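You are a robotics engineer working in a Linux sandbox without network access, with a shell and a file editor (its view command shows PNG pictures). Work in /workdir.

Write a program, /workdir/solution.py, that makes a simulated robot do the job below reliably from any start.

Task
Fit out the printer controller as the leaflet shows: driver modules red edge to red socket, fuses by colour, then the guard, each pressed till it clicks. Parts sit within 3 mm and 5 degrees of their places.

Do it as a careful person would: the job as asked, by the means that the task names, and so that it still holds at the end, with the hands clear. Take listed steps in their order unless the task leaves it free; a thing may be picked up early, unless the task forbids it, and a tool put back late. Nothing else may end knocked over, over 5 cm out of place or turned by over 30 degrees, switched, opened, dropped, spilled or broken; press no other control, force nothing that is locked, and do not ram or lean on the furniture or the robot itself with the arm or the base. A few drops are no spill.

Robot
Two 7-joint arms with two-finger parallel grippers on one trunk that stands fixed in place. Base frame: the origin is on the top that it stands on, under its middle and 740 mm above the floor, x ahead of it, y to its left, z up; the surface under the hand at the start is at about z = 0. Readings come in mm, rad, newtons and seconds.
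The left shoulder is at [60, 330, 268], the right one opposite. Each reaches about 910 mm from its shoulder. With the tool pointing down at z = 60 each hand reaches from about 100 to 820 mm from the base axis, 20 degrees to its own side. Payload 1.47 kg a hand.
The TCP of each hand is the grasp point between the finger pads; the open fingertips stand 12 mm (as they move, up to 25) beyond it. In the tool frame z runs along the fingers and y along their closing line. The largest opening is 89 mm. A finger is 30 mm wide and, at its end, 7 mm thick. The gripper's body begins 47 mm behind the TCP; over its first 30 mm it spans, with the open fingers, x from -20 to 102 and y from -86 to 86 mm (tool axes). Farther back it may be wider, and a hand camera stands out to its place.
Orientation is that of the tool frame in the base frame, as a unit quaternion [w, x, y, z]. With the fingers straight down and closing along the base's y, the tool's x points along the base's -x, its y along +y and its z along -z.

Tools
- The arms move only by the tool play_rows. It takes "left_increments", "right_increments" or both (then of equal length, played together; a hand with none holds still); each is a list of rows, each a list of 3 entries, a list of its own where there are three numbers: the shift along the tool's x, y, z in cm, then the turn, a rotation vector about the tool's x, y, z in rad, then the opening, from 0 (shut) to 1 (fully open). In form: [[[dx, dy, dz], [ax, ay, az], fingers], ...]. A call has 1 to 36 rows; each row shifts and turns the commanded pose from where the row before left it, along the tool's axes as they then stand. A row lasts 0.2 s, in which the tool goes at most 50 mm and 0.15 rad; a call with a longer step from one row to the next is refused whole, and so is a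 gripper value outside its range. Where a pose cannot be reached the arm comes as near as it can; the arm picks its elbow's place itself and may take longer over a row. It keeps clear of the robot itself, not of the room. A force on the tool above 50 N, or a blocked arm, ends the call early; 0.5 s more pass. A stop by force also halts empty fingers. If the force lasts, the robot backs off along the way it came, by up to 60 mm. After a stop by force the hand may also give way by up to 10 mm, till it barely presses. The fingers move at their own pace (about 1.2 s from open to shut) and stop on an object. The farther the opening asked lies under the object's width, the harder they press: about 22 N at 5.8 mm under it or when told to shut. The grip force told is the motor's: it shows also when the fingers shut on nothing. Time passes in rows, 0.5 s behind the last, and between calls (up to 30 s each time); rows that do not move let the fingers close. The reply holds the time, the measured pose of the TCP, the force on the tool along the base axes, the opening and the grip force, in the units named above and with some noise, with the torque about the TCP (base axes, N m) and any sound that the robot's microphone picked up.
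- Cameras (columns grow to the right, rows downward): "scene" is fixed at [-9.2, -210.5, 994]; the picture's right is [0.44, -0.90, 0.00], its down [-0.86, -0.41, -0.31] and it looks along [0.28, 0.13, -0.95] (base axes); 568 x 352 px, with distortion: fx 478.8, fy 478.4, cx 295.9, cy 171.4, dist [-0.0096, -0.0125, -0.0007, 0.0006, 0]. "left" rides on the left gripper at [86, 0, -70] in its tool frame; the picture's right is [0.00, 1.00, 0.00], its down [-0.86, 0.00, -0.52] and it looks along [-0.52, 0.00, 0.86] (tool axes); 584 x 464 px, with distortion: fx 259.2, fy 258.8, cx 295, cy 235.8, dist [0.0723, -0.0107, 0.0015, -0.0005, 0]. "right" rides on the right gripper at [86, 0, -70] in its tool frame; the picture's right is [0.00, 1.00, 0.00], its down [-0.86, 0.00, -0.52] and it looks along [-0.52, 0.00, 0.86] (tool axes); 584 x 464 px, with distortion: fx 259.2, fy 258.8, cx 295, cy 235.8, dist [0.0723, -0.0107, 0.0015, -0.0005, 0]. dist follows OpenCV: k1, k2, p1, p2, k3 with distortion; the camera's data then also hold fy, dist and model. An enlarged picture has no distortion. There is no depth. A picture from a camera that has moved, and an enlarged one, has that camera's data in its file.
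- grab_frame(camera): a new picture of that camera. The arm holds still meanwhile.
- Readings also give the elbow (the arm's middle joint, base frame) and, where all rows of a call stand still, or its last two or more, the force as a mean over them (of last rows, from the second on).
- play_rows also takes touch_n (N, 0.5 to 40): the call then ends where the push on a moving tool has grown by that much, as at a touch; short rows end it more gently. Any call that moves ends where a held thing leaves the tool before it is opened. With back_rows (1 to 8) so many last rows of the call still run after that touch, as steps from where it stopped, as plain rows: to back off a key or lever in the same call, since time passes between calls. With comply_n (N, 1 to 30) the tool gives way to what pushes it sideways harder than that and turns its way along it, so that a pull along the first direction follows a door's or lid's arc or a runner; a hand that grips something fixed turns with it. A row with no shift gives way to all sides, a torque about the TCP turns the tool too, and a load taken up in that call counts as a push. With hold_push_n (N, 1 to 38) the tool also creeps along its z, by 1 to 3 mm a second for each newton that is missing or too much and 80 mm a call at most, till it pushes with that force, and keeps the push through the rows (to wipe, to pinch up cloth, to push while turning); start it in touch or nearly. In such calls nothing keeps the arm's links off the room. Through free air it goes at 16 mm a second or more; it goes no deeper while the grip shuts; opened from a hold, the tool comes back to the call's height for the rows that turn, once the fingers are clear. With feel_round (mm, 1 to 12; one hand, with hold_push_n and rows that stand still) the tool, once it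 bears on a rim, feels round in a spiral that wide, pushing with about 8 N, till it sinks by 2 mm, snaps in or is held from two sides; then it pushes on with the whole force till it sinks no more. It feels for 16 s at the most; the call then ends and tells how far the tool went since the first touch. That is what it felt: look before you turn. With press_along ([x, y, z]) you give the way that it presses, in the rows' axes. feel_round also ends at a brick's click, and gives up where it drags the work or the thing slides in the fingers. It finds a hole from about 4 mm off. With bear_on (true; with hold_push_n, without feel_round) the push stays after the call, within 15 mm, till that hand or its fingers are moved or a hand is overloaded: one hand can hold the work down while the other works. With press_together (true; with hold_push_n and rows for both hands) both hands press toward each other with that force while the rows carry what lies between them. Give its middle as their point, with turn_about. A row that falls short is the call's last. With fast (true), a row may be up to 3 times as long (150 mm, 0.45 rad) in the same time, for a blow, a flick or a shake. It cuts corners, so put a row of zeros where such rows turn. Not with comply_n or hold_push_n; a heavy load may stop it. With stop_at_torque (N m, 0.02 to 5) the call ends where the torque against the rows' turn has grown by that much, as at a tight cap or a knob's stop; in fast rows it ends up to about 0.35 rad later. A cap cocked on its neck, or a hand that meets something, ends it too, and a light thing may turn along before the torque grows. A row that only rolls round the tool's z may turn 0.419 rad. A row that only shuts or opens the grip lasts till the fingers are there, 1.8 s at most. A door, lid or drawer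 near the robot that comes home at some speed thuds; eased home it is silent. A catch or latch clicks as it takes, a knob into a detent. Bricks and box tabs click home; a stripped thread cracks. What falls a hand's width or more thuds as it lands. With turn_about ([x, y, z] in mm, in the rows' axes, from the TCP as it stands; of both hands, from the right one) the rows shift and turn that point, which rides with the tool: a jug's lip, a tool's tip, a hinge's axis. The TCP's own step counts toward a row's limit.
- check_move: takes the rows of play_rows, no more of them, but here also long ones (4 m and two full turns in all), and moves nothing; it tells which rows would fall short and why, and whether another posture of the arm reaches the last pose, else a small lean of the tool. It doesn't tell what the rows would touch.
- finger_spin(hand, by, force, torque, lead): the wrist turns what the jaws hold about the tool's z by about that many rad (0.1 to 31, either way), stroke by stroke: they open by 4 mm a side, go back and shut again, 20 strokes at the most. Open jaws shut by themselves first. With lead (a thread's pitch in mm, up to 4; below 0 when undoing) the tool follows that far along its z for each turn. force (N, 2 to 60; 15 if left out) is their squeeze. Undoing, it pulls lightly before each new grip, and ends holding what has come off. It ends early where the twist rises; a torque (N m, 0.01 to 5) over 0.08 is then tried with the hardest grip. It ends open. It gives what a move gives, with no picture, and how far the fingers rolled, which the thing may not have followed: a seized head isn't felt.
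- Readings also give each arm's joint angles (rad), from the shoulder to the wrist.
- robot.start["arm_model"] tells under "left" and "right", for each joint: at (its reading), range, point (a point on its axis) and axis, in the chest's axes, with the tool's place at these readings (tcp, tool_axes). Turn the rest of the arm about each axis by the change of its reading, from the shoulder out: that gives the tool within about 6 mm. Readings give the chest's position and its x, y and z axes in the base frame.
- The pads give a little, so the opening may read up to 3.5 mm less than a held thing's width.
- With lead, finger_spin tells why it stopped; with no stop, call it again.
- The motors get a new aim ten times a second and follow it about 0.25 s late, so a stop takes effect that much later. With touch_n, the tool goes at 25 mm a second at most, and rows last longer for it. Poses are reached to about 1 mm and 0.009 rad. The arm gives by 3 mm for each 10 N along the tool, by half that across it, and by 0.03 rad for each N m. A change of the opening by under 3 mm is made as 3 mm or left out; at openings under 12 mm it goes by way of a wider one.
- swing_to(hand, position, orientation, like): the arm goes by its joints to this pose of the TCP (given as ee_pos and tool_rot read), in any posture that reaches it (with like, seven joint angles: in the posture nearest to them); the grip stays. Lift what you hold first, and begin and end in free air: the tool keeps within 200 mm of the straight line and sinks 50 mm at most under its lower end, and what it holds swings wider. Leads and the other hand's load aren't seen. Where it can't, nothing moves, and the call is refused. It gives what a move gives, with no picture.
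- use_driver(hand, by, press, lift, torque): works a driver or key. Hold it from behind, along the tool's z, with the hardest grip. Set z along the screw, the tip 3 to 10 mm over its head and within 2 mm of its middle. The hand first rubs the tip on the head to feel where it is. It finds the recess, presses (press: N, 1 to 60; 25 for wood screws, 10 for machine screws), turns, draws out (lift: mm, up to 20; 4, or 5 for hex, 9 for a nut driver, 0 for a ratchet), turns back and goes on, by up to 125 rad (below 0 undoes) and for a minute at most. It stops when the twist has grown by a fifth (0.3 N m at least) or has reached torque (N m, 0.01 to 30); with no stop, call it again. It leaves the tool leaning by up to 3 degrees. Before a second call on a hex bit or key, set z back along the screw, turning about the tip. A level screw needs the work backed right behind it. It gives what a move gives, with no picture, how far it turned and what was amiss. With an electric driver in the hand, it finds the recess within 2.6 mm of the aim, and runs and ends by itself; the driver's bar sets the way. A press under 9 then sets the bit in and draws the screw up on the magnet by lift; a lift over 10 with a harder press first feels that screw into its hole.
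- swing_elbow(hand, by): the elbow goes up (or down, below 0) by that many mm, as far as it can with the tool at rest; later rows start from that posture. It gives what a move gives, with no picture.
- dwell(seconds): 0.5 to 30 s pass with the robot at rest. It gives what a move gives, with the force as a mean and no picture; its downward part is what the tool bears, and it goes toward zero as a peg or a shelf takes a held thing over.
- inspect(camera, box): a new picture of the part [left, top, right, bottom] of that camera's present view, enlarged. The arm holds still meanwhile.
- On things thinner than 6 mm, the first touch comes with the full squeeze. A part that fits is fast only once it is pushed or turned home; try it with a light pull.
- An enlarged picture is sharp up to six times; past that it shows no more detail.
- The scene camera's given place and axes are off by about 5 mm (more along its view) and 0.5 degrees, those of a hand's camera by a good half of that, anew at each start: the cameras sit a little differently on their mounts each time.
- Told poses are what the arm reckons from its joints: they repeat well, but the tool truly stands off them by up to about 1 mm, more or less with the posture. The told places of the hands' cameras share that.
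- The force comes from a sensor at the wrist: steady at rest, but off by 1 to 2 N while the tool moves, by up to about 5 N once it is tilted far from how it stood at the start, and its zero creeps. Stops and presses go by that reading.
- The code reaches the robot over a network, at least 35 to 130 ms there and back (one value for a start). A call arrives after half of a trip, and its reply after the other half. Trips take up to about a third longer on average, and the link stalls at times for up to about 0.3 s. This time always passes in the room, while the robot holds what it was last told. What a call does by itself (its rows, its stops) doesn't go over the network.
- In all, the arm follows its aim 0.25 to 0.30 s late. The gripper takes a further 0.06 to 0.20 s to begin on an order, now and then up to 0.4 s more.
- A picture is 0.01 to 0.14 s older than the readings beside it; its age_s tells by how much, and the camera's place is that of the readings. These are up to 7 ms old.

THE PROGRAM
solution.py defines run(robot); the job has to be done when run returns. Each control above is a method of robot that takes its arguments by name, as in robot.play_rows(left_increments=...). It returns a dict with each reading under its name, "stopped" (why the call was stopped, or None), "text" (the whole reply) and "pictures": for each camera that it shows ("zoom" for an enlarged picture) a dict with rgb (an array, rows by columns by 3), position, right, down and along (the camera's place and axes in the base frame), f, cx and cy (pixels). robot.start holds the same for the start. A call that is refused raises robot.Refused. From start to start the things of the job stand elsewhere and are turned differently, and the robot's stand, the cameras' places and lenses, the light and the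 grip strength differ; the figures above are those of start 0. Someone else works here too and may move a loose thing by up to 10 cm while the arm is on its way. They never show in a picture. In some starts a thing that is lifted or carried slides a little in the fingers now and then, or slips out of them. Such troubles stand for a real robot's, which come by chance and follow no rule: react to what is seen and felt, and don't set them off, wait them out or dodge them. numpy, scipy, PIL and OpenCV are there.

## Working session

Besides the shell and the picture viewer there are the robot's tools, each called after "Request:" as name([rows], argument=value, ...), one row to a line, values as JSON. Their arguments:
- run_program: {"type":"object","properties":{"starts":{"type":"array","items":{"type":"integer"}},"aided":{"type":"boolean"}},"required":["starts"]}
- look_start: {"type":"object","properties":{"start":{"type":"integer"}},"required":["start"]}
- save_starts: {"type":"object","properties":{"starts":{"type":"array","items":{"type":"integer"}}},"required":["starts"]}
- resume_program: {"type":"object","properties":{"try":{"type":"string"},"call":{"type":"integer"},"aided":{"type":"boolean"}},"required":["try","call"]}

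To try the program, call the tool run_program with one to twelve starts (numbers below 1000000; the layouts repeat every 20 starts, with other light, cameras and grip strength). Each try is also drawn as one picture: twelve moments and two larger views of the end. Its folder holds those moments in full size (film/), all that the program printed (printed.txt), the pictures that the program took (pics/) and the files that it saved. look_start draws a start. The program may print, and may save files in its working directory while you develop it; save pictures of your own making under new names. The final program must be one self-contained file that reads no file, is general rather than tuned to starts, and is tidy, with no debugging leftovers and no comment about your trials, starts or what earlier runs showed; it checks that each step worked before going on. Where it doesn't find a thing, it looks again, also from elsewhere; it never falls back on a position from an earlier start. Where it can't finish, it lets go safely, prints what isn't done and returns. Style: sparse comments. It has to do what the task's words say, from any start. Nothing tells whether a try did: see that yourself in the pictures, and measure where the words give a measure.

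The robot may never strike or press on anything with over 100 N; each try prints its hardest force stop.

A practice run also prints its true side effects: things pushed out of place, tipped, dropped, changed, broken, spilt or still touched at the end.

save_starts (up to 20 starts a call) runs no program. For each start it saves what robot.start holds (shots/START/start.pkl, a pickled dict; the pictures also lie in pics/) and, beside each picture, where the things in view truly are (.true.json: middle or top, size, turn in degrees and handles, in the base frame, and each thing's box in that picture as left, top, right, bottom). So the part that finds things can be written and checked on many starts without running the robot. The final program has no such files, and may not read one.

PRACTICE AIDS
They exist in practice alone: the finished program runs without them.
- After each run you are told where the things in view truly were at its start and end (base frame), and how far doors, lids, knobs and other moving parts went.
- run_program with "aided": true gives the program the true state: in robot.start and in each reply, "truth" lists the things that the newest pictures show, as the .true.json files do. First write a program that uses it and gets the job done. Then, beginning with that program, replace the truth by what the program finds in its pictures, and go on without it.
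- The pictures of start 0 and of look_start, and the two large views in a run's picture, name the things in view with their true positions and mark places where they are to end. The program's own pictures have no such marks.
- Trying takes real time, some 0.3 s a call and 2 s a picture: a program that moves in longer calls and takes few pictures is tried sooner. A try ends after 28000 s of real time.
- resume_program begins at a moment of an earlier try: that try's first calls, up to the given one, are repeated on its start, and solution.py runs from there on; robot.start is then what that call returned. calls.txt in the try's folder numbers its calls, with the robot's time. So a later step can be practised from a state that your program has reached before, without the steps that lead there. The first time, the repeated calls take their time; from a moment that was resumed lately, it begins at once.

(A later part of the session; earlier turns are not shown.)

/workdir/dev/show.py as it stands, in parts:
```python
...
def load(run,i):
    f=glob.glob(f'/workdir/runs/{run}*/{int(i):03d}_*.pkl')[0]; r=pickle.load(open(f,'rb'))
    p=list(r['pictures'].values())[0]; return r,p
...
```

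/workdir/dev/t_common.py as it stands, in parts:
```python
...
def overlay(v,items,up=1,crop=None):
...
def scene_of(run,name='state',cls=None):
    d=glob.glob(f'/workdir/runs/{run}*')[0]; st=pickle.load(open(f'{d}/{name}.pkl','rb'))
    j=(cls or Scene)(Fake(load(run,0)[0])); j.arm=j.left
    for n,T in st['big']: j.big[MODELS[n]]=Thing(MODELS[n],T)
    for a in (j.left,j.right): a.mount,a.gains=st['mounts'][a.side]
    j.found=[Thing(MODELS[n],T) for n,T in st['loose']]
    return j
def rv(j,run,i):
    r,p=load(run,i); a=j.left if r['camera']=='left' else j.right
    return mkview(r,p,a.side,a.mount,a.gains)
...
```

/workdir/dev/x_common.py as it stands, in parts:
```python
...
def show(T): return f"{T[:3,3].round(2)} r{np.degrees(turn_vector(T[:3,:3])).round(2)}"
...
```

```bash
cd /workdir; sed -n '895,1015p' runs/044_start121/log.txt | cut -c1-240
```

```text
   find blue fuse 3 [322. 185.   3.] 0.63 218 tilt 86 zoom#132
< drag 41s 
< take 42s 
> use z#133
< use 0s 
> take z#133
> plan z#133
< plan 4s blue fuse at [322. 184.   3.] tilt 86 -> stand axis 0 w 19.2 open 28.2 lean 41 twist 34 hold at [ 9.  0. 26.] phi 45
> pick z#133
[715] l 19  t=1279.8 p=[333.8, 184.6, 124.3] w=28.9/0 F=[0.0, 1.5, -1.0] el=548 q=[0.3, 0.2, -0.1, 2.2, 0.3, 1.5, 0.3]  
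[716] l 16 {'touch_n': 5} t=1283.6 p=[333.8, 185.3, 54.7] w=28.9/0 F=[0.1, 1.5, -1.1] el=530 q=[0.3, 0.3, -0.0, 2.2, 0.3, 1.3, 0.2]  
   track blue fuse 0.73 d=[ 2.57  0.75 -0.18] 0.3deg zoom#133
[718] l 6 {'touch_n': 4} t=1285.8 p=[336.8, 186.5, 39.3] w=28.9/0 F=[0.2, 1.6, -0.9] el=524 q=[0.3, 0.4, -0.0, 2.2, 0.3, 1.2, 0.2]  
[719] l 6  t=1287.6 p=[337.5, 185.6, 39.5] w=28.9/0 F=[0.2, 1.3, -1.1] el=524 q=[0.3, 0.4, -0.0, 2.2, 0.3, 1.2, 0.2]  
[720] l 17 {'touch_n': 3.5} t=1291.2 p=[337.5, 185.8, 28.3] w=28.9/0 F=[0.2, 1.4, -0.6] el=519 q=[0.3, 0.4, -0.0, 2.2, 0.3, 1.2, 0.2] stopped in row 15 (left hand): the force on the tool changed by as much as was asked; the commanded pose n
[721] l 4  t=1292.6 p=[337.7, 185.7, 28.4] w=9.5/0 F=[0.5, 1.6, -0.6] el=519 q=[0.3, 0.4, -0.0, 2.2, 0.3, 1.2, 0.2] stopped in row 3 (left hand): the held thing left the tool; the commanded pose is now the measured one 
!!! TROUBLE in pick: the fingers did not close squarely on the blue fuse z#133
> recover z#134
[722] l 4  t=1294.3 p=[337.6, 185.7, 28.5] w=14.8/0 F=[0.1, 1.2, -0.5] el=519 q=[0.3, 0.4, -0.0, 2.2, 0.3, 1.2, 0.2]  
[723] l 7  t=1296.2 p=[337.5, 185.8, 53.2] w=14.8/0 F=[0.2, 1.5, -1.2] el=529 q=[0.3, 0.3, -0.0, 2.2, 0.3, 1.3, 0.2]  
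[724] l 6  t=1298.0 p=[337.5, 185.6, 83.5] w=14.8/0 F=[-0.1, 1.4, -1.4] el=538 q=[0.3, 0.3, -0.0, 2.2, 0.3, 1.4, 0.2]  
< recover 3s 
> use z#134
< use 0s 
> take z#134
> survey z#134
[726] l 31  t=1304.8 p=[269.7, -0.2, 329.8] w=14.8/0 F=[-0.6, 0.9, -0.2] el=563 q=[0.8, -0.3, 0.2, 2.1, 0.1, 1.4, -2.1]  
   locate controller 0.65 93 [ 228. -152.   39.] zoom#135
   locate leaflet 0.86 73 [383. -92.   0.] zoom#135
   locate board 0.93 94 [248.  85.   9.] zoom#135
[731] l 11  t=1316.9 p=[291.1, 160.1, 122.6] w=88.5/0 F=[-0.4, 0.8, -0.2] el=552 q=[0.5, -0.5, 0.1, 2.8, 0.1, 0.8, -1.6]  
[734] l 19  t=1321.4 p=[330.8, 171.2, 122.6] w=88.5/0 F=[-0.7, 0.9, -0.4] el=557 q=[0.2, -0.4, 0.4, 2.7, 0.2, 0.8, 0.0]  
   find blue fuse 2 [309. 182.   5.] 0.71 212 tilt 90 zoom#138
< survey 29s 
> plan z#139
< plan 3s blue fuse at [310. 183.   3.] tilt 90 -> lay axis 0 w 19.2 open 28.2 lean 1 twist -8 hold at [ 5.  0. 23.] phi 90
> pick z#139
[738] l 11  t=1327.8 p=[308.2, 185.2, 79.9] w=28.9/0 F=[-0.4, 0.9, -0.3] el=560 q=[0.2, -0.4, 0.3, 2.9, 0.2, 0.6, -0.3]  
[739] l 8 {'touch_n': 5} t=1330.0 p=[307.7, 185.0, 51.4] w=28.9/0 F=[-0.7, 0.9, -0.3] el=564 q=[0.2, -0.2, 0.4, 2.9, 0.2, 0.5, -0.3]  
   track blue fuse 0.61 d=[ 0.12  0.01 -0.06] 0.4deg zoom#139
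[741] l 6 {'touch_n': 4} t=1332.2 p=[307.8, 185.0, 36.5] w=28.9/0 F=[-0.6, 1.0, -0.4] el=565 q=[0.2, -0.2, 0.4, 2.9, 0.2, 0.4, -0.2]  
[742] l 16 {'touch_n': 3.5} t=1335.5 p=[308.0, 185.0, 25.2] w=28.9/0 F=[-0.8, 1.3, 0.3] el=565 q=[0.2, -0.1, 0.4, 2.9, 0.1, 0.4, -0.2] stopped in row 14 (left hand): the force on the tool changed by as much as was asked; the commanded pose 
[743] l 4  t=1337.3 p=[308.1, 184.9, 25.4] w=19.4/24 F=[-0.3, 0.5, 0.5] el=565 q=[0.2, -0.1, 0.4, 2.9, 0.1, 0.4, -0.2]  
[744] l 7  t=1339.2 p=[307.8, 185.2, 49.8] w=19.4/25 F=[-0.5, 1.0, -0.5] el=564 q=[0.2, -0.2, 0.4, 2.9, 0.2, 0.5, -0.3]  
[745] l 5  t=1340.8 p=[308.1, 184.9, 70.2] w=19.4/25 F=[-0.8, 0.9, -0.6] el=562 q=[0.2, -0.3, 0.3, 2.9, 0.2, 0.6, -0.3]  
> check_held z#140
   track blue fuse 0.83 d=[ 0.02 -0.01 -0.02] 4.9deg zoom#140
< check_held 1s G [ 5.   0.2 22.1] turned 5.1
< pick 18s 
< take 50s 
> deliver z#141
[749] l 19  t=1345.7 p=[415.2, 304.1, 79.9] w=19.4/25 F=[-0.7, 0.9, -0.3] el=565 q=[-0.3, -0.1, 0.4, 2.6, 0.1, 0.6, 1.5]  
[750] l 8 {'touch_n': 5} t=1347.9 p=[414.8, 304.7, 53.3] w=19.4/26 F=[-0.7, 0.9, -0.3] el=562 q=[-0.4, -0.0, 0.4, 2.7, 0.1, 0.5, 1.5]  
> lay z#141
> check_held z#141
   track blue fuse 0.73 d=[-0.04 -0.   -0.  ] 0.4deg zoom#141
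< check_held 1s G [ 5.   0.2 22.1] turned 5.1
[752] l 8 {'touch_n': 4} t=1350.5 p=[415.0, 304.8, 31.6] w=19.4/25 F=[-0.6, 1.0, -0.4] el=558 q=[-0.4, 0.1, 0.4, 2.7, -0.0, 0.4, 1.6]  
   height 6.77
[753] l 12 {'touch_n': 3.5} t=1352.9 p=[415.5, 304.5, 25.4] w=19.4/25 F=[-0.7, 0.8, 0.2] el=556 q=[-0.4, 0.1, 0.4, 2.7, -0.0, 0.4, 1.6] stopped in row 9 (left hand): the force on the tool changed by as much as was asked; the commanded pose 
   height 0.57
[754] l 4  t=1354.5 p=[415.5, 304.5, 25.3] w=28.5/0 F=[-0.8, 0.9, -0.2] el=556 q=[-0.4, 0.1, 0.4, 2.7, -0.0, 0.4, 1.6]  
[755] l 7  t=1356.5 p=[415.6, 304.1, 50.1] w=28.5/0 F=[-0.6, 1.2, -0.4] el=562 q=[-0.3, -0.0, 0.4, 2.7, 0.0, 0.5, 1.5]  
[757] l 27  t=1362.5 p=[412.4, 282.2, 117.4] w=88.9/0 F=[-0.7, 1.1, -0.2] el=565 q=[0.0, -0.2, 0.1, 2.6, 0.0, 0.7, -1.6]  
[760] l 19  t=1367.0 p=[441.2, 310.5, 117.4] w=88.9/0 F=[-0.7, 1.2, -0.5] el=565 q=[-0.2, -0.1, 0.2, 2.5, 0.0, 0.7, 0.1]  
   find blue fuse 2 [416. 307.   3.] 0.90 220 tilt 87 zoom#143
< lay 21s 
< deliver 30s 
> use z#144
< use 0s 
> take z#144
> plan z#144
< plan 2s blue fuse at [415. 307.   3.] tilt 87 -> stand axis 0 w 19.2 open 28.2 lean 57 twist -93 hold at [-12.    0.   24.5] phi 30
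> pick z#144
[764] l 19  t=1374.2 p=[416.4, 323.9, 81.4] w=28.5/0 F=[-1.8, 1.4, -0.6] el=533 q=[-0.5, 0.3, 0.0, 2.3, 0.8, 1.3, -2.7]  
[765] l 8 {'touch_n': 5} t=1376.4 p=[416.5, 323.2, 52.3] w=28.5/0 F=[-2.1, 1.5, -0.5] el=521 q=[-0.5, 0.4, 0.0, 2.3, 0.9, 1.2, -2.7]  
   track blue fuse 0.64 d=[-0.23  1.18 -0.02] 0.3deg zoom#144
[767] l 6 {'touch_n': 4} t=1378.5 p=[416.0, 324.5, 37.2] w=28.5/0 F=[-2.2, 1.4, -0.4] el=514 q=[-0.5, 0.4, 0.0, 2.3, 0.9, 1.2, -2.8]  
[768] l 17 {'touch_n': 3.5} t=1381.8 p=[416.6, 325.1, 25.5] w=28.5/0 F=[-2.3, 1.3, 0.0] el=508 q=[-0.5, 0.5, 0.0, 2.3, 0.9, 1.2, -2.8] stopped in row 14 (left hand): the force on the tool changed by as much as was asked; the commanded pose 
[769] l 4  t=1383.8 p=[416.7, 325.1, 25.7] w=19.4/27 F=[-1.9, 1.4, 0.3] el=508 q=[-0.5, 0.5, 0.0, 2.3, 0.9, 1.2, -2.8]  
[770] l 7  t=1385.8 p=[416.1, 325.1, 50.5] w=19.4/27 F=[-1.9, 1.3, -0.5] el=520 q=[-0.5, 0.4, 0.0, 2.3, 0.9, 1.2, -2.7]  
[771] l 5  t=1387.3 p=[416.4, 325.0, 70.7] w=19.4/26 F=[-2.2, 1.5, -0.7] el=529 q=[-0.5, 0.3, 0.0, 2.3, 0.8, 1.3, -2.7]  
> check_held z#145
   track blue fuse 0.79 d=[ 0.03 -0.63 -1.75] 10.4deg zoom#145
< check_held 1s G [-12.1   0.1  26.5] turned 10.3
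< pick 17s 
< take 19s 
> deliver z#146
[773] check: ["row 6, 7, 8, 9, 10 (row 6: the arm would meet the robot's body; short by 30.0 mm and 0.262 rad; another posture of the arm reaches the last pose)"]
[774] check: ['row 8, 9, 10 (row 8: joint 7 at its end (1 is at the shoulder); short by 37.0 mm and 0.262 rad; another posture of the arm reaches the last pose)']
[777] l 27  t=1393.8 p=[403.9, 286.2, 85.1] w=19.4/26 F=[-0.3, 1.9, -0.4] el=428 q=[-0.9, -1.0, 1.7, 2.8, 0.5, 0.4, 1.3]  
[778] l 8 {'touch_n': 5} t=1395.9 p=[403.6, 286.2, 58.7] w=19.4/26 F=[0.0, 1.7, -0.2] el=425 q=[-1.0, -1.0, 1.8, 2.8, 0.5, 0.3, 1.3]  
> lay z#146
> check_held z#146
   track blue fuse 0.76 d=[-0.04 -0.52  0.78] 7.2deg zoom#146
< check_held 1s G [-12.1   0.4  25.8] turned 17.4
[780] l 8 {'touch_n': 4} t=1398.5 p=[406.5, 286.9, 37.5] w=19.4/26 F=[-0.2, 1.7, -0.1] el=458 q=[-1.1, -0.8, 1.9, 2.8, 0.5, 0.2, 1.3]  
   height 7.15
[781] l 13 {'touch_n': 3.5} t=1400.0 p=[406.4, 286.8, 35.9] w=19.4/26 F=[-0.1, 1.7, 0.5] el=458 q=[-1.1, -0.8, 1.9, 2.8, 0.5, 0.2, 1.3] stopped in row 5 (left hand): the force on the tool changed by as much as was asked; the commanded pose 
   height 5.55
!!! TROUBLE in lay: the blue fuse met something as it was set down z#146
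> recover z#147
[782] l 7  t=1402.0 p=[405.7, 287.2, 60.4] w=19.4/26 F=[-0.1, 1.5, -0.2] el=462 q=[-1.0, -0.8, 1.7, 2.8, 0.5, 0.3, 1.2]  
[783] l 6  t=1403.7 p=[406.1, 286.8, 91.2] w=19.4/26 F=[-0.1, 1.6, -0.3] el=461 q=[-0.9, -0.9, 1.6, 2.8, 0.5, 0.4, 1.2]  
[785] l 35  t=1411.4 p=[270.3, -0.4, 329.2] w=19.4/26 F=[-0.8, 1.1, -0.4] el=561 q=[0.5, -0.3, 0.4, 2.0, 0.1, 1.4, -2.2]  
   locate controller 0.67 95 [ 228. -152.   39.] zoom#148
   locate leaflet 0.87 73 [383. -92.   0.] zoom#148
   locate board 0.95 94 [248.  85.   9.] zoom#148
> check_held z#149
   track blue fuse 0.60 d=[-0.02  0.06 -0.01] 0.1deg zoom#149
< check_held 6s G [-12.1   0.3  25.8] turned 17.4
< recover 27s 
> use z#150
< use 0s 
> deliver z#150
[791] l 19  t=1423.0 p=[391.5, 263.1, 104.0] w=8.4/0 F=[-1.3, 1.2, -0.4] el=565 q=[0.2, -0.1, -0.3, 2.6, 0.7, 0.9, -2.5] stopped in row 15 (left hand): the held thing left the tool; the commanded pose is now the measured one {'heard': 'thud
!!! TROUBLE in deliver: the left arm was stopped: stopped in row 15 (left hand): the held thing left the tool; the commanded pose is now the measured one z#149
> recover z#150
[792] l 4  t=1424.6 p=[391.4, 263.3, 103.6] w=13.7/0 F=[-1.4, 1.2, -0.2] el=565 q=[0.2, -0.1, -0.3, 2.6, 0.7, 0.9, -2.5]  
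[793] l 7  t=1426.6 p=[389.1, 264.3, 129.1] w=13.7/0 F=[-1.4, 1.1, -0.1] el=565 q=[0.1, -0.2, -0.3, 2.6, 0.6, 0.9, -2.4]  
[794] l 6  t=1428.3 p=[388.7, 264.3, 158.8] w=13.7/0 F=[-1.2, 0.9, -0.2] el=564 q=[0.1, -0.3, -0.2, 2.6, 0.6, 1.0, -2.4]  
```

```bash
cd /workdir; cat dev/pics.py; cat dev/t_common.py; cat dev/x_res.py dev/x13.py
```

```text
import sys
from show import *
ims=[];lab=[]
for a in sys.argv[3:]:
    run,ids=a.split(':')
    for i in ids.split(','): ims.append(load(run,i)[1]['rgb']); lab.append(f'{run} {i}')
grid(ims,'/workdir/v/a.png',int(sys.argv[1]),float(sys.argv[2]),lab)
import sys,glob,pickle,time,os
sys.path.insert(0,'/workdir/dev')
for _p in sorted(glob.glob('/workdir/dev/p[0-9]_*.py')): exec(compile(open(_p).read(),_p,'exec'))
from show import grid as mosaic, load
def L(s,name,k=0):
    f=sorted(glob.glob(f'/workdir/runs/00[56]_start{s}/*_{name}.pkl'))
    f=[x for x in f if not '005_start30' in x][k]
    r=pickle.load(open(f,'rb')); return r,list(r['pictures'].values())[0]
def start_of(s): return pickle.load(open(sorted(glob.glob(f'/workdir/runs/00[56]_start{s}/start.pkl'))[-1],'rb'))
def overlay(v,items,up=1,crop=None):
    im=cv2.resize((255*(np.clip(v.rgb,0,255)/255.)**0.7).astype(np.uint8),None,fx=up,fy=up,interpolation=cv2.INTER_CUBIC)
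    for m,T in items:
        P=apply(T,m.contour(apply(inv(T),v.eye))[0]); P=P[v.clear(P)]
        for x,y in (v.project(P)+.5)*up-.5:
            if abs(x)<5000 and abs(y)<5000: cv2.circle(im,(int(round(x)),int(round(y))),1,(0,255,255),-1)
    if crop: 
        h,w=im.shape[:2]; im=im[int(h*crop):int(h*(1-crop)),int(w*crop):int(w*(1-crop))]
    return np.ascontiguousarray(im)
exec(open('/workdir/dev/x_common.py').read())
def toolpose(r,side='left'): return pose(Rotation.from_quat(np.roll(r[side+'_tool_rot'],-1)).as_matrix(),r[side+'_ee_pos'])
def mkview(r,p=None,side='left',mount=MOUNT,gains=1.0):
    p=p or list(r['pictures'].values())[0]; T=toolpose(r,side)
    return View(p,T@mount,gains,[(T,sight_boxes(r[side+"_width"]))])
M0=MOUNT@pose(turn(rad([0.01,-0.21,0.14])),[-0.37,1.86,1.86])
MODELS={m.name:m for m in (CONTROLLER,BOARD,LEAFLET,GUARD,BLUE_MODULE,GOLD_MODULE,RED_FUSE,BLUE_FUSE)}
class Fake:
    Refused=KeyError
    def __init__(s,start): s.start=start
def scene_of(run,name='state',cls=None):
    d=glob.glob(f'/workdir/runs/{run}*')[0]; st=pickle.load(open(f'{d}/{name}.pkl','rb'))
    j=(cls or Scene)(Fake(load(run,0)[0])); j.arm=j.left
    for n,T in st['big']: j.big[MODELS[n]]=Thing(MODELS[n],T)
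    for a in (j.left,j.right): a.mount,a.gains=st['mounts'][a.side]
    j.found=[Thing(MODELS[n],T) for n,T in st['loose']]
    return j
def rv(j,run,i):
    r,p=load(run,i); a=j.left if r['camera']=='left' else j.right
    return mkview(r,p,a.side,a.mount,a.gains)
def truth_near(run,i,model,T):
    l=corners(model.bulk).reshape(-1,3); c=apply(T,(l.min(0)+l.max(0))/2)
    x=min([t for t in load(run,i)[0]['truth'] if 'driver' in t['name'] or 'fuse' in t['name'] or t['name']=='board guard'],key=lambda t:norm(c-t['centre']))
    good=x['name']==NAMES[model.name] and norm((c-x['centre'])-(0,0,.8))<1.8 and abs(angle(T[:3,2],Z)-x['tilt'])<3
    return good,f"{x['name']} {(c-x['centre']).round().astype(int).tolist()} {angle(T[:3,2],Z):.0f}/{x['tilt']}"

MODELS={m.name:m for m in (CONTROLLER,BOARD,LEAFLET,GUARD,BLUE_MODULE,GOLD_MODULE,RED_FUSE,BLUE_FUSE)}
def restore(r,path,side):
    st=pickle.load(open('/workdir/runs/'+path+'.pkl','rb')); j=Job(r); j.arm=getattr(j,side)
    for n,T in st['big']: j.big[MODELS[n]]=Thing(MODELS[n],T)
    for a in (j.left,j.right): a.mount,a.gains=st['mounts'][a.side]; a.opening=a.width; a.mount=MOUNT if np.allclose(a.mount,MOUNT) else a.mount
    j.loose=[Thing(MODELS[n],T) for n,T in st['loose']]
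    c=j.big[CONTROLLER]
    for n,T in st['fitted']:
        seat=min([s for m,s in STEPS],key=lambda s:norm(apply(c.pose,s)-T[:3,3])); j.fitted[seat]=Thing(MODELS[n],T,c)
    return j
MODE='regrip1'
def tell(r):
    print([(t['centre'],t['tilt']) for t in r.truth if 'driver' in t['name'] and t['centre'][2]>40 or t['name']=='printer controller'])
def run(robot):
    r=Spy(robot); j=restore(r,'036_start88/trouble50','left'); arm=j.left
    arm.opening=5; j.rest=np.array([-0.5,0.2,0]); c=j.big[CONTROLLER]; seat=SOCKETS[0]
    print('fast',j.holds_fast(),arm.force,arm.pose[:3,3])
    part=j.fitted[seat]=Thing(BLUE_MODULE,j.seats(BLUE_MODULE,seat)[0],c)
    j.course=Plan(None,Grip(BLUE_MODULE.holds[2],24,None),[SEAT]); j.let_go()
    print(j.is_home(seat)); tell(r)
    for k in range(2):
        plan=j.plan([part],seat,[SEAT,SLANT]); print('axis',plan.grip.hold.axis)
        j.grasp(plan); print('clicks',arm.clicks); arm.bear(21,j.rest); arm.bear(1,j.rest); j.let_go(); print('clicks',arm.clicks)
        print(j.is_home(seat),part.local[:3,3],angle(part.local[:3,2],Z)); tell(r)
        if arm.clicks: break
        BLUE_MODULE.holds[2]=BLUE_MODULE.holds[2]._replace(for_pressing=False)
```

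```bash
cd /workdir/dev; cat > t_f121.py <<'E'
from t_common import *
run='044_start121'
j=scene_of(run,'plan133')
part=[t for t in j.found if 'fuse' in t.model.name][0]
print(show(part.pose), part.centre)
ims=[]
for i in (130,131,132,133):
    v=rv(j,run,i); r=load(run,i)[0]
    print(i,[(t['name'],t['centre'],t['tilt'],t.get('turn')) for t in r['truth'] if 'blue blade' in t['name']])
    ims.append(overlay(v,[(part.model,part.pose)],1.5,0.15))
mosaic(ims,'/workdir/v/a.png',2,1.0,['130','131','132','133'])
E
python3 t_f121.py; sed -n '878,896p' ../runs/044_start121/log.txt | cut -c1-200
```

```text
[315.66 183.01   3.11] r[63.74 71.06 75.42] [321.91082232 183.67842086   3.49957503]
130 [('blue blade fuse', [318.0, 184.0, 2.0], 86, None)]
131 [('blue blade fuse', [318.0, 184.0, 2.0], 86, None)]
132 [('blue blade fuse', [318.0, 184.0, 2.0], 86, None)]
133 [('blue blade fuse', [318.0, 184.0, 2.0], 86, None)]
> use z#130
< use 0s 
> take z#130
> plan z#130
< plan 2s NONE
> drag z#130
[697] l 19  t=1240.2 p=[301.7, 163.7, 79.5] w=0.0/23 F=[-0.7, 0.7, -0.1] el=563 q=[0.7, -0.3, -0.1, 2.9, -0.0, 0.6, 0.8]  
[698] l 7 {'touch_n': 5} t=1242.1 p=[301.9, 163.6, 56.0] w=0.0/23 F=[-0.9, 0.8, -0.1] el=565 q=[0.7, -0.2, -0.1, 2.9, -0.0, 0.5, 0.8]  
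[699] l 6 {'touch_n': 4} t=1243.9 p=[301.9, 163.6, 40.6] w=0.0/23 F=[-0.6, 0.9, -0.1] el=566 q=[0.7, -0.2, -0.1, 2.9, -0.0, 0.4, 0.8]  
[700] l 15 {'touch_n': 3.5} t=1247.0 p=[302.0, 163.6, 29.8] w=0.0/22 F=[-0.4, 1.1, 0.3] el=565 q=[0.7, -0.1, -0.1, 2.9, -0.0, 0.4, 0.8] stopped in row 13 (left hand): the force on the tool changed by 
[701] l 13 {'hold_push_n': 5} t=1250.2 p=[323.8, 183.8, 29.5] w=0.0/22 F=[-1.6, -0.1, 4.7] el=565 q=[0.6, -0.1, -0.1, 2.8, -0.0, 0.4, 0.7]  
[702] l 8  t=1252.4 p=[323.3, 184.3, 52.8] w=0.0/22 F=[-0.4, 0.8, -0.6] el=566 q=[0.6, -0.2, -0.1, 2.8, -0.0, 0.5, 0.7]  
[704] l 27  t=1258.4 p=[309.2, 163.9, 117.4] w=88.9/0 F=[-0.6, 0.9, -0.2] el=553 q=[1.0, -0.4, -0.4, 2.8, -0.3, 0.8, -1.4]  
[707] l 19  t=1262.9 p=[347.2, 176.2, 165.8] w=88.9/0 F=[-0.7, 0.8, -0.3] el=557 q=[0.6, -0.4, -0.1, 2.6, -0.1, 0.9, 0.2]  
[708] l 12 {'touch_n': 5} t=1265.9 p=[346.4, 176.4, 117.1] w=88.9/0 F=[-0.7, 1.1, -0.5] el=563 q=[0.6, -0.3, -0.2, 2.7, -0.1, 0.7, 0.2]  
   find blue fuse 2 [322. 185.   3.] 0.69 219 tilt 85 zoom#131
[711] l 20  t=1271.8 p=[326.5, 210.2, 117.6] w=88.9/0 F=[-0.7, 0.9, -0.3] el=555 q=[0.3, -0.4, 0.1, 2.8, 0.1, 0.8, 1.8]  
   find blue fuse 3 [322. 185.   3.] 0.63 218 tilt 86 zoom#132
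< drag 41s 
```

View /workdir/v/a.png

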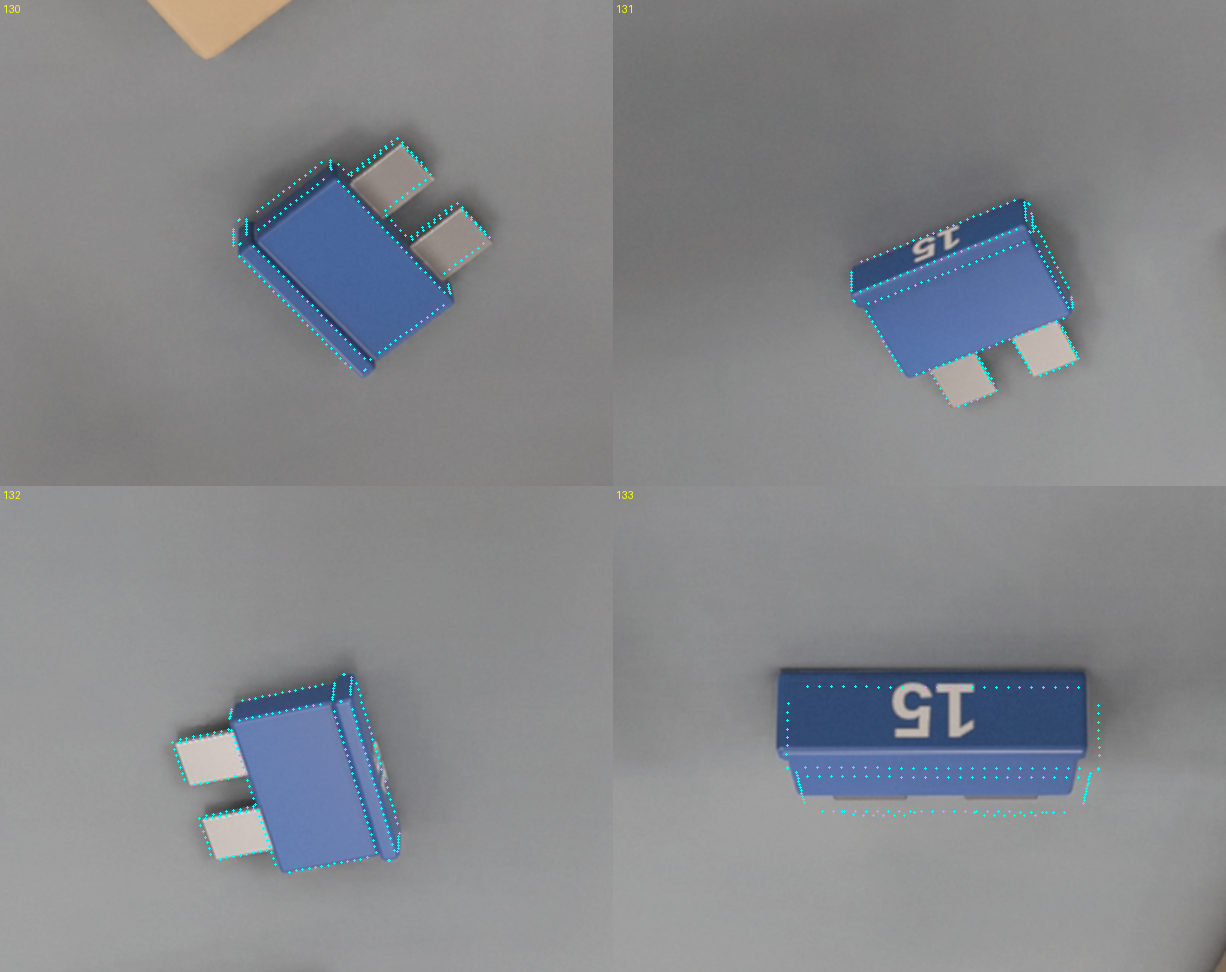

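```bash
cd /workdir; sed -n '1095,1135p;1148,1235p' runs/044_start121/log.txt | cut -c1-210
```

```text
   locate controller 0.66 96 [ 229. -152.   39.] zoom#166
   locate leaflet 0.87 72 [383. -91.   0.] zoom#166
   locate board 0.96 93 [249.  85.   9.] zoom#166
[860] l 11  t=1545.7 p=[323.2, 35.5, 122.9] w=88.9/0 F=[-0.6, 0.8, -0.3] el=564 q=[0.4, -0.1, 0.4, 2.5, 0.1, 0.8, -1.6]  
[863] l 11  t=1548.6 p=[318.0, 53.6, 123.0] w=88.9/0 F=[-0.6, 0.8, -0.2] el=565 q=[0.5, -0.1, 0.3, 2.5, 0.1, 0.8, -2.5]  
   find blue fuse 2 [343.  52.   7.] 0.85 217 tilt 87 zoom#169
< survey 24s 
> plan z#170
< plan 2s NONE
> drag z#170
[867] l 11  t=1555.3 p=[345.5, 59.5, 79.8] w=0.0/22 F=[-0.8, 0.9, -0.4] el=561 q=[0.4, 0.0, 0.3, 2.5, -0.0, 0.6, -2.4]  
[868] l 7 {'touch_n': 5} t=1557.3 p=[344.8, 60.0, 55.5] w=0.0/23 F=[-0.7, 0.5, -0.2] el=556 q=[0.4, 0.1, 0.3, 2.5, -0.0, 0.5, -2.3]  
[869] l 6 {'touch_n': 4} t=1559.1 p=[345.1, 59.6, 40.3] w=0.0/23 F=[-0.5, 1.0, -0.3] el=552 q=[0.4, 0.1, 0.3, 2.5, -0.1, 0.5, -2.3]  
[870] l 15 {'touch_n': 3.5} t=1562.6 p=[345.5, 59.6, 29.4] w=0.0/23 F=[-0.7, 1.1, 0.8] el=549 q=[0.5, 0.2, 0.3, 2.5, -0.1, 0.5, -2.3] stopped in row 14 (left hand): the force on the tool changed by as much as w
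[871] l 3  t=1563.7 p=[345.5, 59.6, 29.4] w=0.0/23 F=[-0.7, 1.2, 0.7] el=549 q=[0.5, 0.2, 0.3, 2.5, -0.1, 0.5, -2.3]  
[872] l 3  t=1564.9 p=[345.6, 59.6, 30.5] w=0.0/23 F=[-0.6, 0.8, -0.2] el=549 q=[0.5, 0.2, 0.3, 2.5, -0.1, 0.5, -2.3]  
[873] l 13 {'hold_push_n': 5} t=1568.1 p=[354.3, 87.2, 29.0] w=0.0/23 F=[-2.1, 0.4, 6.4] el=552 q=[0.4, 0.1, 0.3, 2.6, -0.1, 0.4, -2.4]  
[874] l 8  t=1570.2 p=[353.3, 88.2, 51.6] w=0.0/23 F=[-0.7, 0.9, -0.3] el=558 q=[0.4, 0.1, 0.3, 2.6, -0.0, 0.5, -2.4]  
[876] l 11  t=1573.1 p=[335.5, 63.9, 120.0] w=88.9/0 F=[-0.5, 0.9, -0.3] el=565 q=[0.4, -0.1, 0.4, 2.5, 0.1, 0.8, -1.6]  
[877] l 3 {'touch_n': 5} t=1574.3 p=[335.4, 63.9, 117.0] w=88.9/0 F=[-0.7, 1.0, -0.4] el=565 q=[0.4, -0.1, 0.4, 2.5, 0.1, 0.7, -1.6]  
[880] l 11  t=1577.2 p=[328.2, 82.0, 117.7] w=88.9/0 F=[-0.7, 1.0, -0.1] el=565 q=[0.5, -0.2, 0.3, 2.6, 0.1, 0.7, -2.4]  
   find blue fuse 2 [353.  78.   3.] 0.85 227 tilt 87 zoom#171
< drag 18s 
< take 43s 
> use z#172
< use 0s 
> take z#172
> plan z#172
< plan 3s blue fuse at [354.  77.   3.] tilt 87 -> lay axis 2 w 19.0 open 28.0 lean 3 twist -137 hold at [-5.   0.  23.7] phi 90
> pick z#172
[884] l 11  t=1583.7 p=[349.3, 72.8, 79.7] w=28.1/0 F=[-0.8, 0.8, -0.1] el=561 q=[0.4, -0.0, 0.3, 2.5, 0.0, 0.6, -2.4]  
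[885] l 8 {'touch_n': 5} t=1585.9 p=[349.3, 73.0, 51.9] w=28.1/0 F=[-0.7, 0.9, 0.0] el=556 q=[0.4, 0.1, 0.3, 2.5, -0.0, 0.5, -2.4]  
   track blue fuse 0.79 d=[0.15 0.03 0.11] 0.1deg zoom#172
[887] l 6 {'touch_n': 4} t=1587.7 p=[349.8, 73.5, 36.9] w=28.1/0 F=[-0.7, 0.7, 0.0] el=553 q=[0.4, 0.1, 0.3, 2.5, -0.1, 0.5, -2.4]  
[888] l 16 {'touch_n': 3.5} t=1591.2 p=[349.7, 73.5, 24.9] w=27.7/0 F=[-1.0, 1.0, 0.6] el=549 q=[0.4, 0.2, 0.3, 2.5, -0.1, 0.4, -2.3] stopped in row 14 (left hand): the force on the tool changed by as much as w
[889] l 4  t=1594.1 p=[350.9, 74.3, 29.5] w=8.0/0 F=[-0.8, 1.9, 1.7] el=550 q=[0.4, 0.1, 0.3, 2.5, -0.1, 0.5, -2.3] stopped in row 4 (left hand): the held thing left the tool; the commanded pose is now the meas
!!! TROUBLE in pick: the fingers did not close squarely on the blue fuse z#172
> recover z#173
[890] l 4  t=1595.8 p=[351.3, 74.3, 29.9] w=12.9/0 F=[-1.0, 1.6, 2.5] el=550 q=[0.4, 0.1, 0.3, 2.5, -0.1, 0.5, -2.3]  
[891] l 7  t=1597.8 p=[351.1, 74.0, 53.7] w=12.9/0 F=[-0.6, 0.9, -0.3] el=557 q=[0.4, 0.1, 0.3, 2.5, -0.0, 0.5, -2.4]  
[892] l 6  t=1599.6 p=[351.5, 73.5, 83.8] w=12.9/0 F=[-0.9, 0.9, -0.3] el=562 q=[0.4, -0.0, 0.3, 2.5, 0.0, 0.6, -2.4]  
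< survey 18s 
> plan z#178
< plan 1s NONE
> drag z#178
[906] l 11  t=1622.8 p=[348.6, 62.3, 79.3] w=0.0/20 F=[-0.7, 0.8, -0.1] el=560 q=[0.4, 0.0, 0.3, 2.5, 0.0, 0.6, -2.4]  
[907] l 7 {'touch_n': 5} t=1624.8 p=[348.6, 62.2, 55.5] w=0.0/20 F=[-0.8, 0.9, -0.2] el=556 q=[0.4, 0.1, 0.3, 2.5, -0.0, 0.5, -2.3]  
[908] l 6 {'touch_n': 4} t=1626.5 p=[348.8, 61.8, 39.8] w=0.0/20 F=[-0.6, 0.9, -0.3] el=552 q=[0.4, 0.1, 0.3, 2.5, -0.1, 0.5, -2.3]  
[909] l 6  t=1628.3 p=[348.9, 61.8, 39.7] w=0.0/20 F=[-0.7, 0.9, -0.1] el=552 q=[0.4, 0.1, 0.3, 2.5, -0.1, 0.5, -2.3]  
[910] l 6  t=1630.1 p=[348.9, 62.0, 39.9] w=0.0/20 F=[-0.7, 0.9, -0.4] el=552 q=[0.4, 0.1, 0.3, 2.5, -0.1, 0.5, -2.3]  
[911] l 6  t=1631.8 p=[348.7, 62.3, 40.0] w=0.0/19 F=[-0.6, 0.8, -0.2] el=552 q=[0.4, 0.1, 0.3, 2.5, -0.1, 0.5, -2.3]  
[912] l 15 {'touch_n': 3.5} t=1635.2 p=[348.8, 62.4, 29.5] w=0.0/19 F=[-1.0, 0.9, 1.2] el=549 q=[0.4, 0.2, 0.3, 2.5, -0.1, 0.5, -2.3] stopped in row 14 (left hand): the force on the tool changed by as much as w
[913] l 3  t=1636.4 p=[348.8, 62.4, 29.7] w=0.0/19 F=[-1.0, 0.8, 0.3] el=549 q=[0.4, 0.2, 0.3, 2.5, -0.1, 0.5, -2.3]  
[914] l 23 {'hold_push_n': 5} t=1641.6 p=[349.9, 122.5, 24.3] w=0.0/19 F=[-1.2, -1.7, 4.4] el=556 q=[0.3, 0.1, 0.3, 2.7, -0.0, 0.4, -2.5]  
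[915] l 7  t=1643.5 p=[349.2, 123.8, 46.5] w=0.0/20 F=[-0.7, 0.8, -0.3] el=561 q=[0.3, -0.0, 0.3, 2.7, 0.0, 0.5, -2.5]  
[917] l 11  t=1646.4 p=[330.0, 120.2, 117.2] w=88.9/0 F=[-0.9, 1.0, -0.3] el=564 q=[0.4, -0.3, 0.3, 2.7, 0.1, 0.7, -2.5]  
[920] l 36  t=1654.3 p=[344.4, 142.3, 225.2] w=88.9/0 F=[-0.6, 0.8, -0.2] el=514 q=[-0.4, -0.7, 0.8, 2.4, 0.5, 1.3, 1.4]  
[921] l 7  t=1656.3 p=[346.2, 145.9, 224.7] w=88.9/0 F=[-0.7, 1.0, -0.3] el=494 q=[-0.6, -0.8, 0.9, 2.4, 0.6, 1.3, 1.9]  
[922] l 24 {'touch_n': 5} t=1661.7 p=[346.6, 145.8, 117.1] w=88.9/0 F=[-0.7, 0.9, -0.3] el=507 q=[-0.6, -0.7, 1.2, 2.6, 0.8, 1.0, 1.9]  
[925] l 11  t=1664.7 p=[378.9, 213.8, 117.0] w=88.9/0 F=[-0.6, 1.0, -0.2] el=532 q=[-0.7, -0.5, 1.1, 2.6, 0.6, 0.9, 1.4]  
< drag 31s 
< take 51s 
> use z#181
< use 0s 
> take z#181
> survey z#181
[928] l 36  t=1672.7 p=[289.1, 36.3, 292.3] w=88.9/0 F=[-0.7, 1.0, -0.1] el=555 q=[0.3, -0.4, 0.5, 2.2, 0.2, 1.3, -1.6]  
[929] l 9  t=1675.1 p=[269.5, -0.7, 329.3] w=88.9/0 F=[-0.6, 1.1, 0.0] el=561 q=[0.5, -0.3, 0.4, 2.1, 0.1, 1.4, -2.2]  
   locate controller 0.67 93 [ 228. -152.   39.] zoom#182
   locate leaflet 0.88 72 [386. -90.   0.] zoom#182
   locate board 0.96 94 [249.  85.   9.] zoom#182
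[934] l 11  t=1686.3 p=[337.0, 65.8, 122.5] w=88.9/0 F=[-0.7, 0.9, -0.3] el=565 q=[0.3, -0.1, 0.5, 2.5, 0.1, 0.8, -1.7]  
[937] l 11  t=1689.2 p=[329.5, 83.9, 122.3] w=88.9/0 F=[-0.8, 1.2, -0.1] el=565 q=[0.4, -0.2, 0.4, 2.6, 0.1, 0.8, -2.5]  
   find blue fuse 2 [353.  84.   7.] 0.63 104 tilt 174 zoom#185
[940] l 36  t=1698.4 p=[371.2, 164.5, 314.7] w=88.9/0 F=[-0.6, 1.0, -0.4] el=528 q=[-0.5, -0.6, 0.7, 2.2, 0.4, 1.5, 0.9]  
[941] l 7  t=1700.4 p=[377.1, 175.8, 314.5] w=88.9/0 F=[-0.6, 1.1, 0.0] el=519 q=[-0.6, -0.7, 0.8, 2.2, 0.5, 1.5, 1.4]  
[942] l 36 {'touch_n': 5} t=1708.1 p=[377.7, 175.8, 138.2] w=88.9/0 F=[-0.6, 0.7, -0.4] el=528 q=[-0.7, -0.6, 1.1, 2.6, 0.6, 1.0, 1.4]  
[943] l 5 {'touch_n': 5} t=1709.7 p=[377.3, 176.4, 123.6] w=88.9/0 F=[-0.7, 0.9, 0.0] el=531 q=[-0.7, -0.5, 1.1, 2.6, 0.6, 0.9, 1.4]  
   find blue fuse 3 [355.  84.   7.] 0.55 124 tilt 178 zoom#186
[946] l 36  t=1719.4 p=[349.3, 147.3, 180.8] w=88.9/0 F=[-0.7, 1.0, 0.0] el=559 q=[0.3, -0.4, 0.2, 2.6, 0.1, 1.0, -2.4]  
[947] l 3  t=1720.6 p=[348.3, 146.3, 165.4] w=88.9/0 F=[-1.0, 1.0, 0.0] el=560 q=[0.3, -0.4, 0.2, 2.6, 0.1, 0.9, -2.5]  
[948] l 11 {'touch_n': 5} t=1723.3 p=[348.1, 146.7, 123.2] w=88.9/0 F=[-0.9, 1.1, -0.2] el=564 q=[0.3, -0.3, 0.2, 2.6, 0.1, 0.8, -2.5]  
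   find blue fuse 4 [355.  84.   7.] 0.52 122 tilt 179 zoom#187
< survey 46s 
> plan z#188
< plan 1s NONE
> drag z#188
[952] l 11  t=1730.9 p=[356.8, 84.5, 79.5] w=0.0/22 F=[-0.7, 1.0, -0.3] el=562 q=[0.4, -0.0, 0.3, 2.5, 0.0, 0.6, -2.6]  
[953] l 4 {'touch_n': 5} t=1732.3 p=[356.6, 84.9, 71.6] w=0.0/22 F=[-0.8, 1.1, -0.1] el=561 q=[0.4, 0.0, 0.3, 2.5, -0.0, 0.6, -2.6]  
[954] l 6 {'touch_n': 4} t=1734.0 p=[356.2, 85.1, 56.5] w=0.0/22 F=[-0.8, 1.0, 0.0] el=558 q=[0.4, 0.1, 0.3, 2.6, -0.0, 0.5, -2.6]  
[955] l 6  t=1735.8 p=[357.1, 85.8, 56.5] w=0.0/22 F=[-0.8, 1.1, -0.1] el=558 q=[0.4, 0.1, 0.3, 2.6, -0.0, 0.5, -2.6]  
[956] l 15 {'touch_n': 3.5} t=1739.4 p=[357.2, 85.1, 43.8] w=0.0/22 F=[-0.8, 0.8, -0.3] el=555 q=[0.4, 0.1, 0.3, 2.6, -0.1, 0.5, -2.6]  
!!! TROUBLE in drag: the blue fuse is no longer where it was z#187
> recover z#188
[957] l 4  t=1741.3 p=[357.2, 85.1, 43.8] w=4.2/0 F=[-0.7, 0.9, -0.3] el=555 q=[0.4, 0.1, 0.3, 2.6, -0.1, 0.5, -2.6]  
[958] l 7  t=1743.3 p=[357.3, 85.1, 69.2] w=4.2/0 F=[-0.8, 1.0, -0.1] el=560 q=[0.4, 0.0, 0.3, 2.5, -0.0, 0.6, -2.6]  
[959] l 6  t=1745.1 p=[356.6, 85.0, 98.5] w=4.2/0 F=[-0.9, 1.0, 0.1] el=564 q=[0.4, -0.1, 0.3, 2.5, 0.0, 0.7, -2.6]  
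< recover 3s 
> use z#188
< use 0s 
> take z#188
> survey z#188
[961] l 11  t=1747.9 p=[269.1, -0.7, 330.5] w=4.2/0 F=[-0.9, 1.2, -0.4] el=560 q=[0.5, -0.3, 0.4, 2.0, 0.1, 1.4, -2.2]  
   locate controller 0.68 97 [ 229. -152.   39.] zoom#189
   locate leaflet 0.88 72 [386. -90.   0.] zoom#189
   locate board 0.95 92 [249.  85.   9.] zoom#189
[966] l 11  t=1759.9 p=[336.3, 66.3, 122.3] w=88.9/0 F=[-1.0, 0.9, 0.0] el=565 q=[0.3, -0.1, 0.5, 2.5, 0.1, 0.8, -1.7]  
[969] l 11  t=1762.9 p=[329.4, 84.0, 122.3] w=88.9/0 F=[-0.8, 1.0, -0.1] el=565 q=[0.4, -0.2, 0.4, 2.6, 0.1, 0.8, -2.5]  
   find blue fuse 2 [353.  85.   7.] 0.55 89 tilt 25 zoom#192
[972] l 36  t=1772.0 p=[371.7, 165.2, 224.5] w=88.9/0 F=[-1.0, 1.0, 0.0] el=532 q=[-0.4, -0.6, 0.8, 2.4, 0.4, 1.2, 0.9]  
[973] l 7  t=1773.9 p=[377.4, 176.3, 225.2] w=88.9/0 F=[-0.9, 1.2, -0.3] el=522 q=[-0.6, -0.6, 0.9, 2.4, 0.5, 1.2, 1.4]  
[974] l 23 {'touch_n': 5} t=1779.1 p=[377.5, 176.7, 122.3] w=88.9/0 F=[-1.0, 1.1, 0.0] el=539 q=[-0.7, -0.5, 1.1, 2.6, 0.6, 0.9, 1.4]  
   find blue fuse 3 [355.  85.   7.] 0.53 121 tilt 179 zoom#193
[977] l 36  t=1788.8 p=[347.8, 146.6, 164.1] w=88.9/0 F=[-0.7, 1.3, 0.0] el=561 q=[0.4, -0.4, 0.2, 2.6, 0.1, 0.9, -2.5]  
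[978] l 1  t=1789.6 p=[347.9, 146.5, 164.3] w=88.9/0 F=[-0.7, 1.2, 0.2] el=561 q=[0.4, -0.4, 0.2, 2.6, 0.1, 0.9, -2.5]  
[979] l 11 {'touch_n': 5} t=1792.3 p=[347.7, 146.7, 122.0] w=88.9/0 F=[-0.7, 0.9, 0.1] el=564 q=[0.4, -0.3, 0.2, 2.6, 0.1, 0.8, -2.4]  
   find blue fuse 4 [355.  85.   7.] 0.54 115 tilt 179 zoom#194
< survey 39s 
> plan z#195
< plan 2s NONE
> drag z#195
[983] l 11  t=1800.6 p=[349.7, 85.1, 78.4] w=0.0/18 F=[-1.0, 0.9, -0.1] el=562 q=[0.4, -0.0, 0.3, 2.6, 0.0, 0.6, -2.1]  
[984] l 4 {'touch_n': 5} t=1802.0 p=[349.6, 84.9, 70.7] w=0.0/18 F=[-0.9, 1.0, 0.1] el=561 q=[0.4, -0.0, 0.3, 2.6, 0.0, 0.6, -2.1]  
[985] l 6 {'touch_n': 4} t=1803.7 p=[349.6, 84.6, 55.3] w=0.0/18 F=[-1.1, 0.9, 0.1] el=559 q=[0.4, 0.0, 0.3, 2.6, -0.0, 0.5, -2.1]  
[986] l 6  t=1805.5 p=[349.9, 85.4, 55.3] w=0.0/18 F=[-0.8, 0.7, -0.3] el=559 q=[0.4, 0.0, 0.3, 2.6, -0.0, 0.5, -2.1]  
[987] l 14 {'touch_n': 3.5} t=1808.9 p=[350.2, 85.2, 44.4] w=0.0/18 F=[-0.8, 0.9, 0.1] el=556 q=[0.4, 0.1, 0.3, 2.6, -0.0, 0.5, -2.1]  
!!! TROUBLE in drag: the blue fuse is no longer where it was z#194
> recover z#195
[988] l 4  t=1810.6 p=[350.2, 85.2, 44.4] w=4.2/0 F=[-0.9, 0.9, 0.0] el=556 q=[0.4, 0.1, 0.3, 2.6, -0.0, 0.5, -2.1]  
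```

```bash
cd /workdir/dev; cat > t_f121b.py <<'E'
from t_common import *
run='044_start121'
j=scene_of(run,'plan188')
part=[t for t in j.found if 'fuse' in t.model.name][0]
print(show(part.pose), part.centre)
ims=[];ids=(172,181,184,185,186,187)
for i in ids:
    v=rv(j,run,i); r=load(run,i)[0]
    print(i,[(t['name'],t['centre'],t['tilt'],t.get('turn')) for t in r['truth'] if 'blue blade' in t['name']])
    ims.append(overlay(v,[(part.model,part.pose)],1,0))
mosaic(ims,'/workdir/v/a.png',3,1.0,[str(i) for i in ids])
E
python3 t_f121b.py
```

```text
[357.3   85.38  15.43] r[179.12   1.18  -1.33] [357.20833156  85.28466352   9.1290705 ]
172 [('blue blade fuse', [354.0, 74.0, 2.0], 86, None)]
181 [('blue blade fuse', [356.0, 86.0, 10.0], 180, None)]
184 [('blue blade fuse', [356.0, 86.0, 10.0], 180, None)]
185 [('blue blade fuse', [356.0, 86.0, 10.0], 180, None)]
186 [('blue blade fuse', [356.0, 86.0, 10.0], 180, None)]
187 [('blue blade fuse', [356.0, 86.0, 10.0], 180, None)]
```

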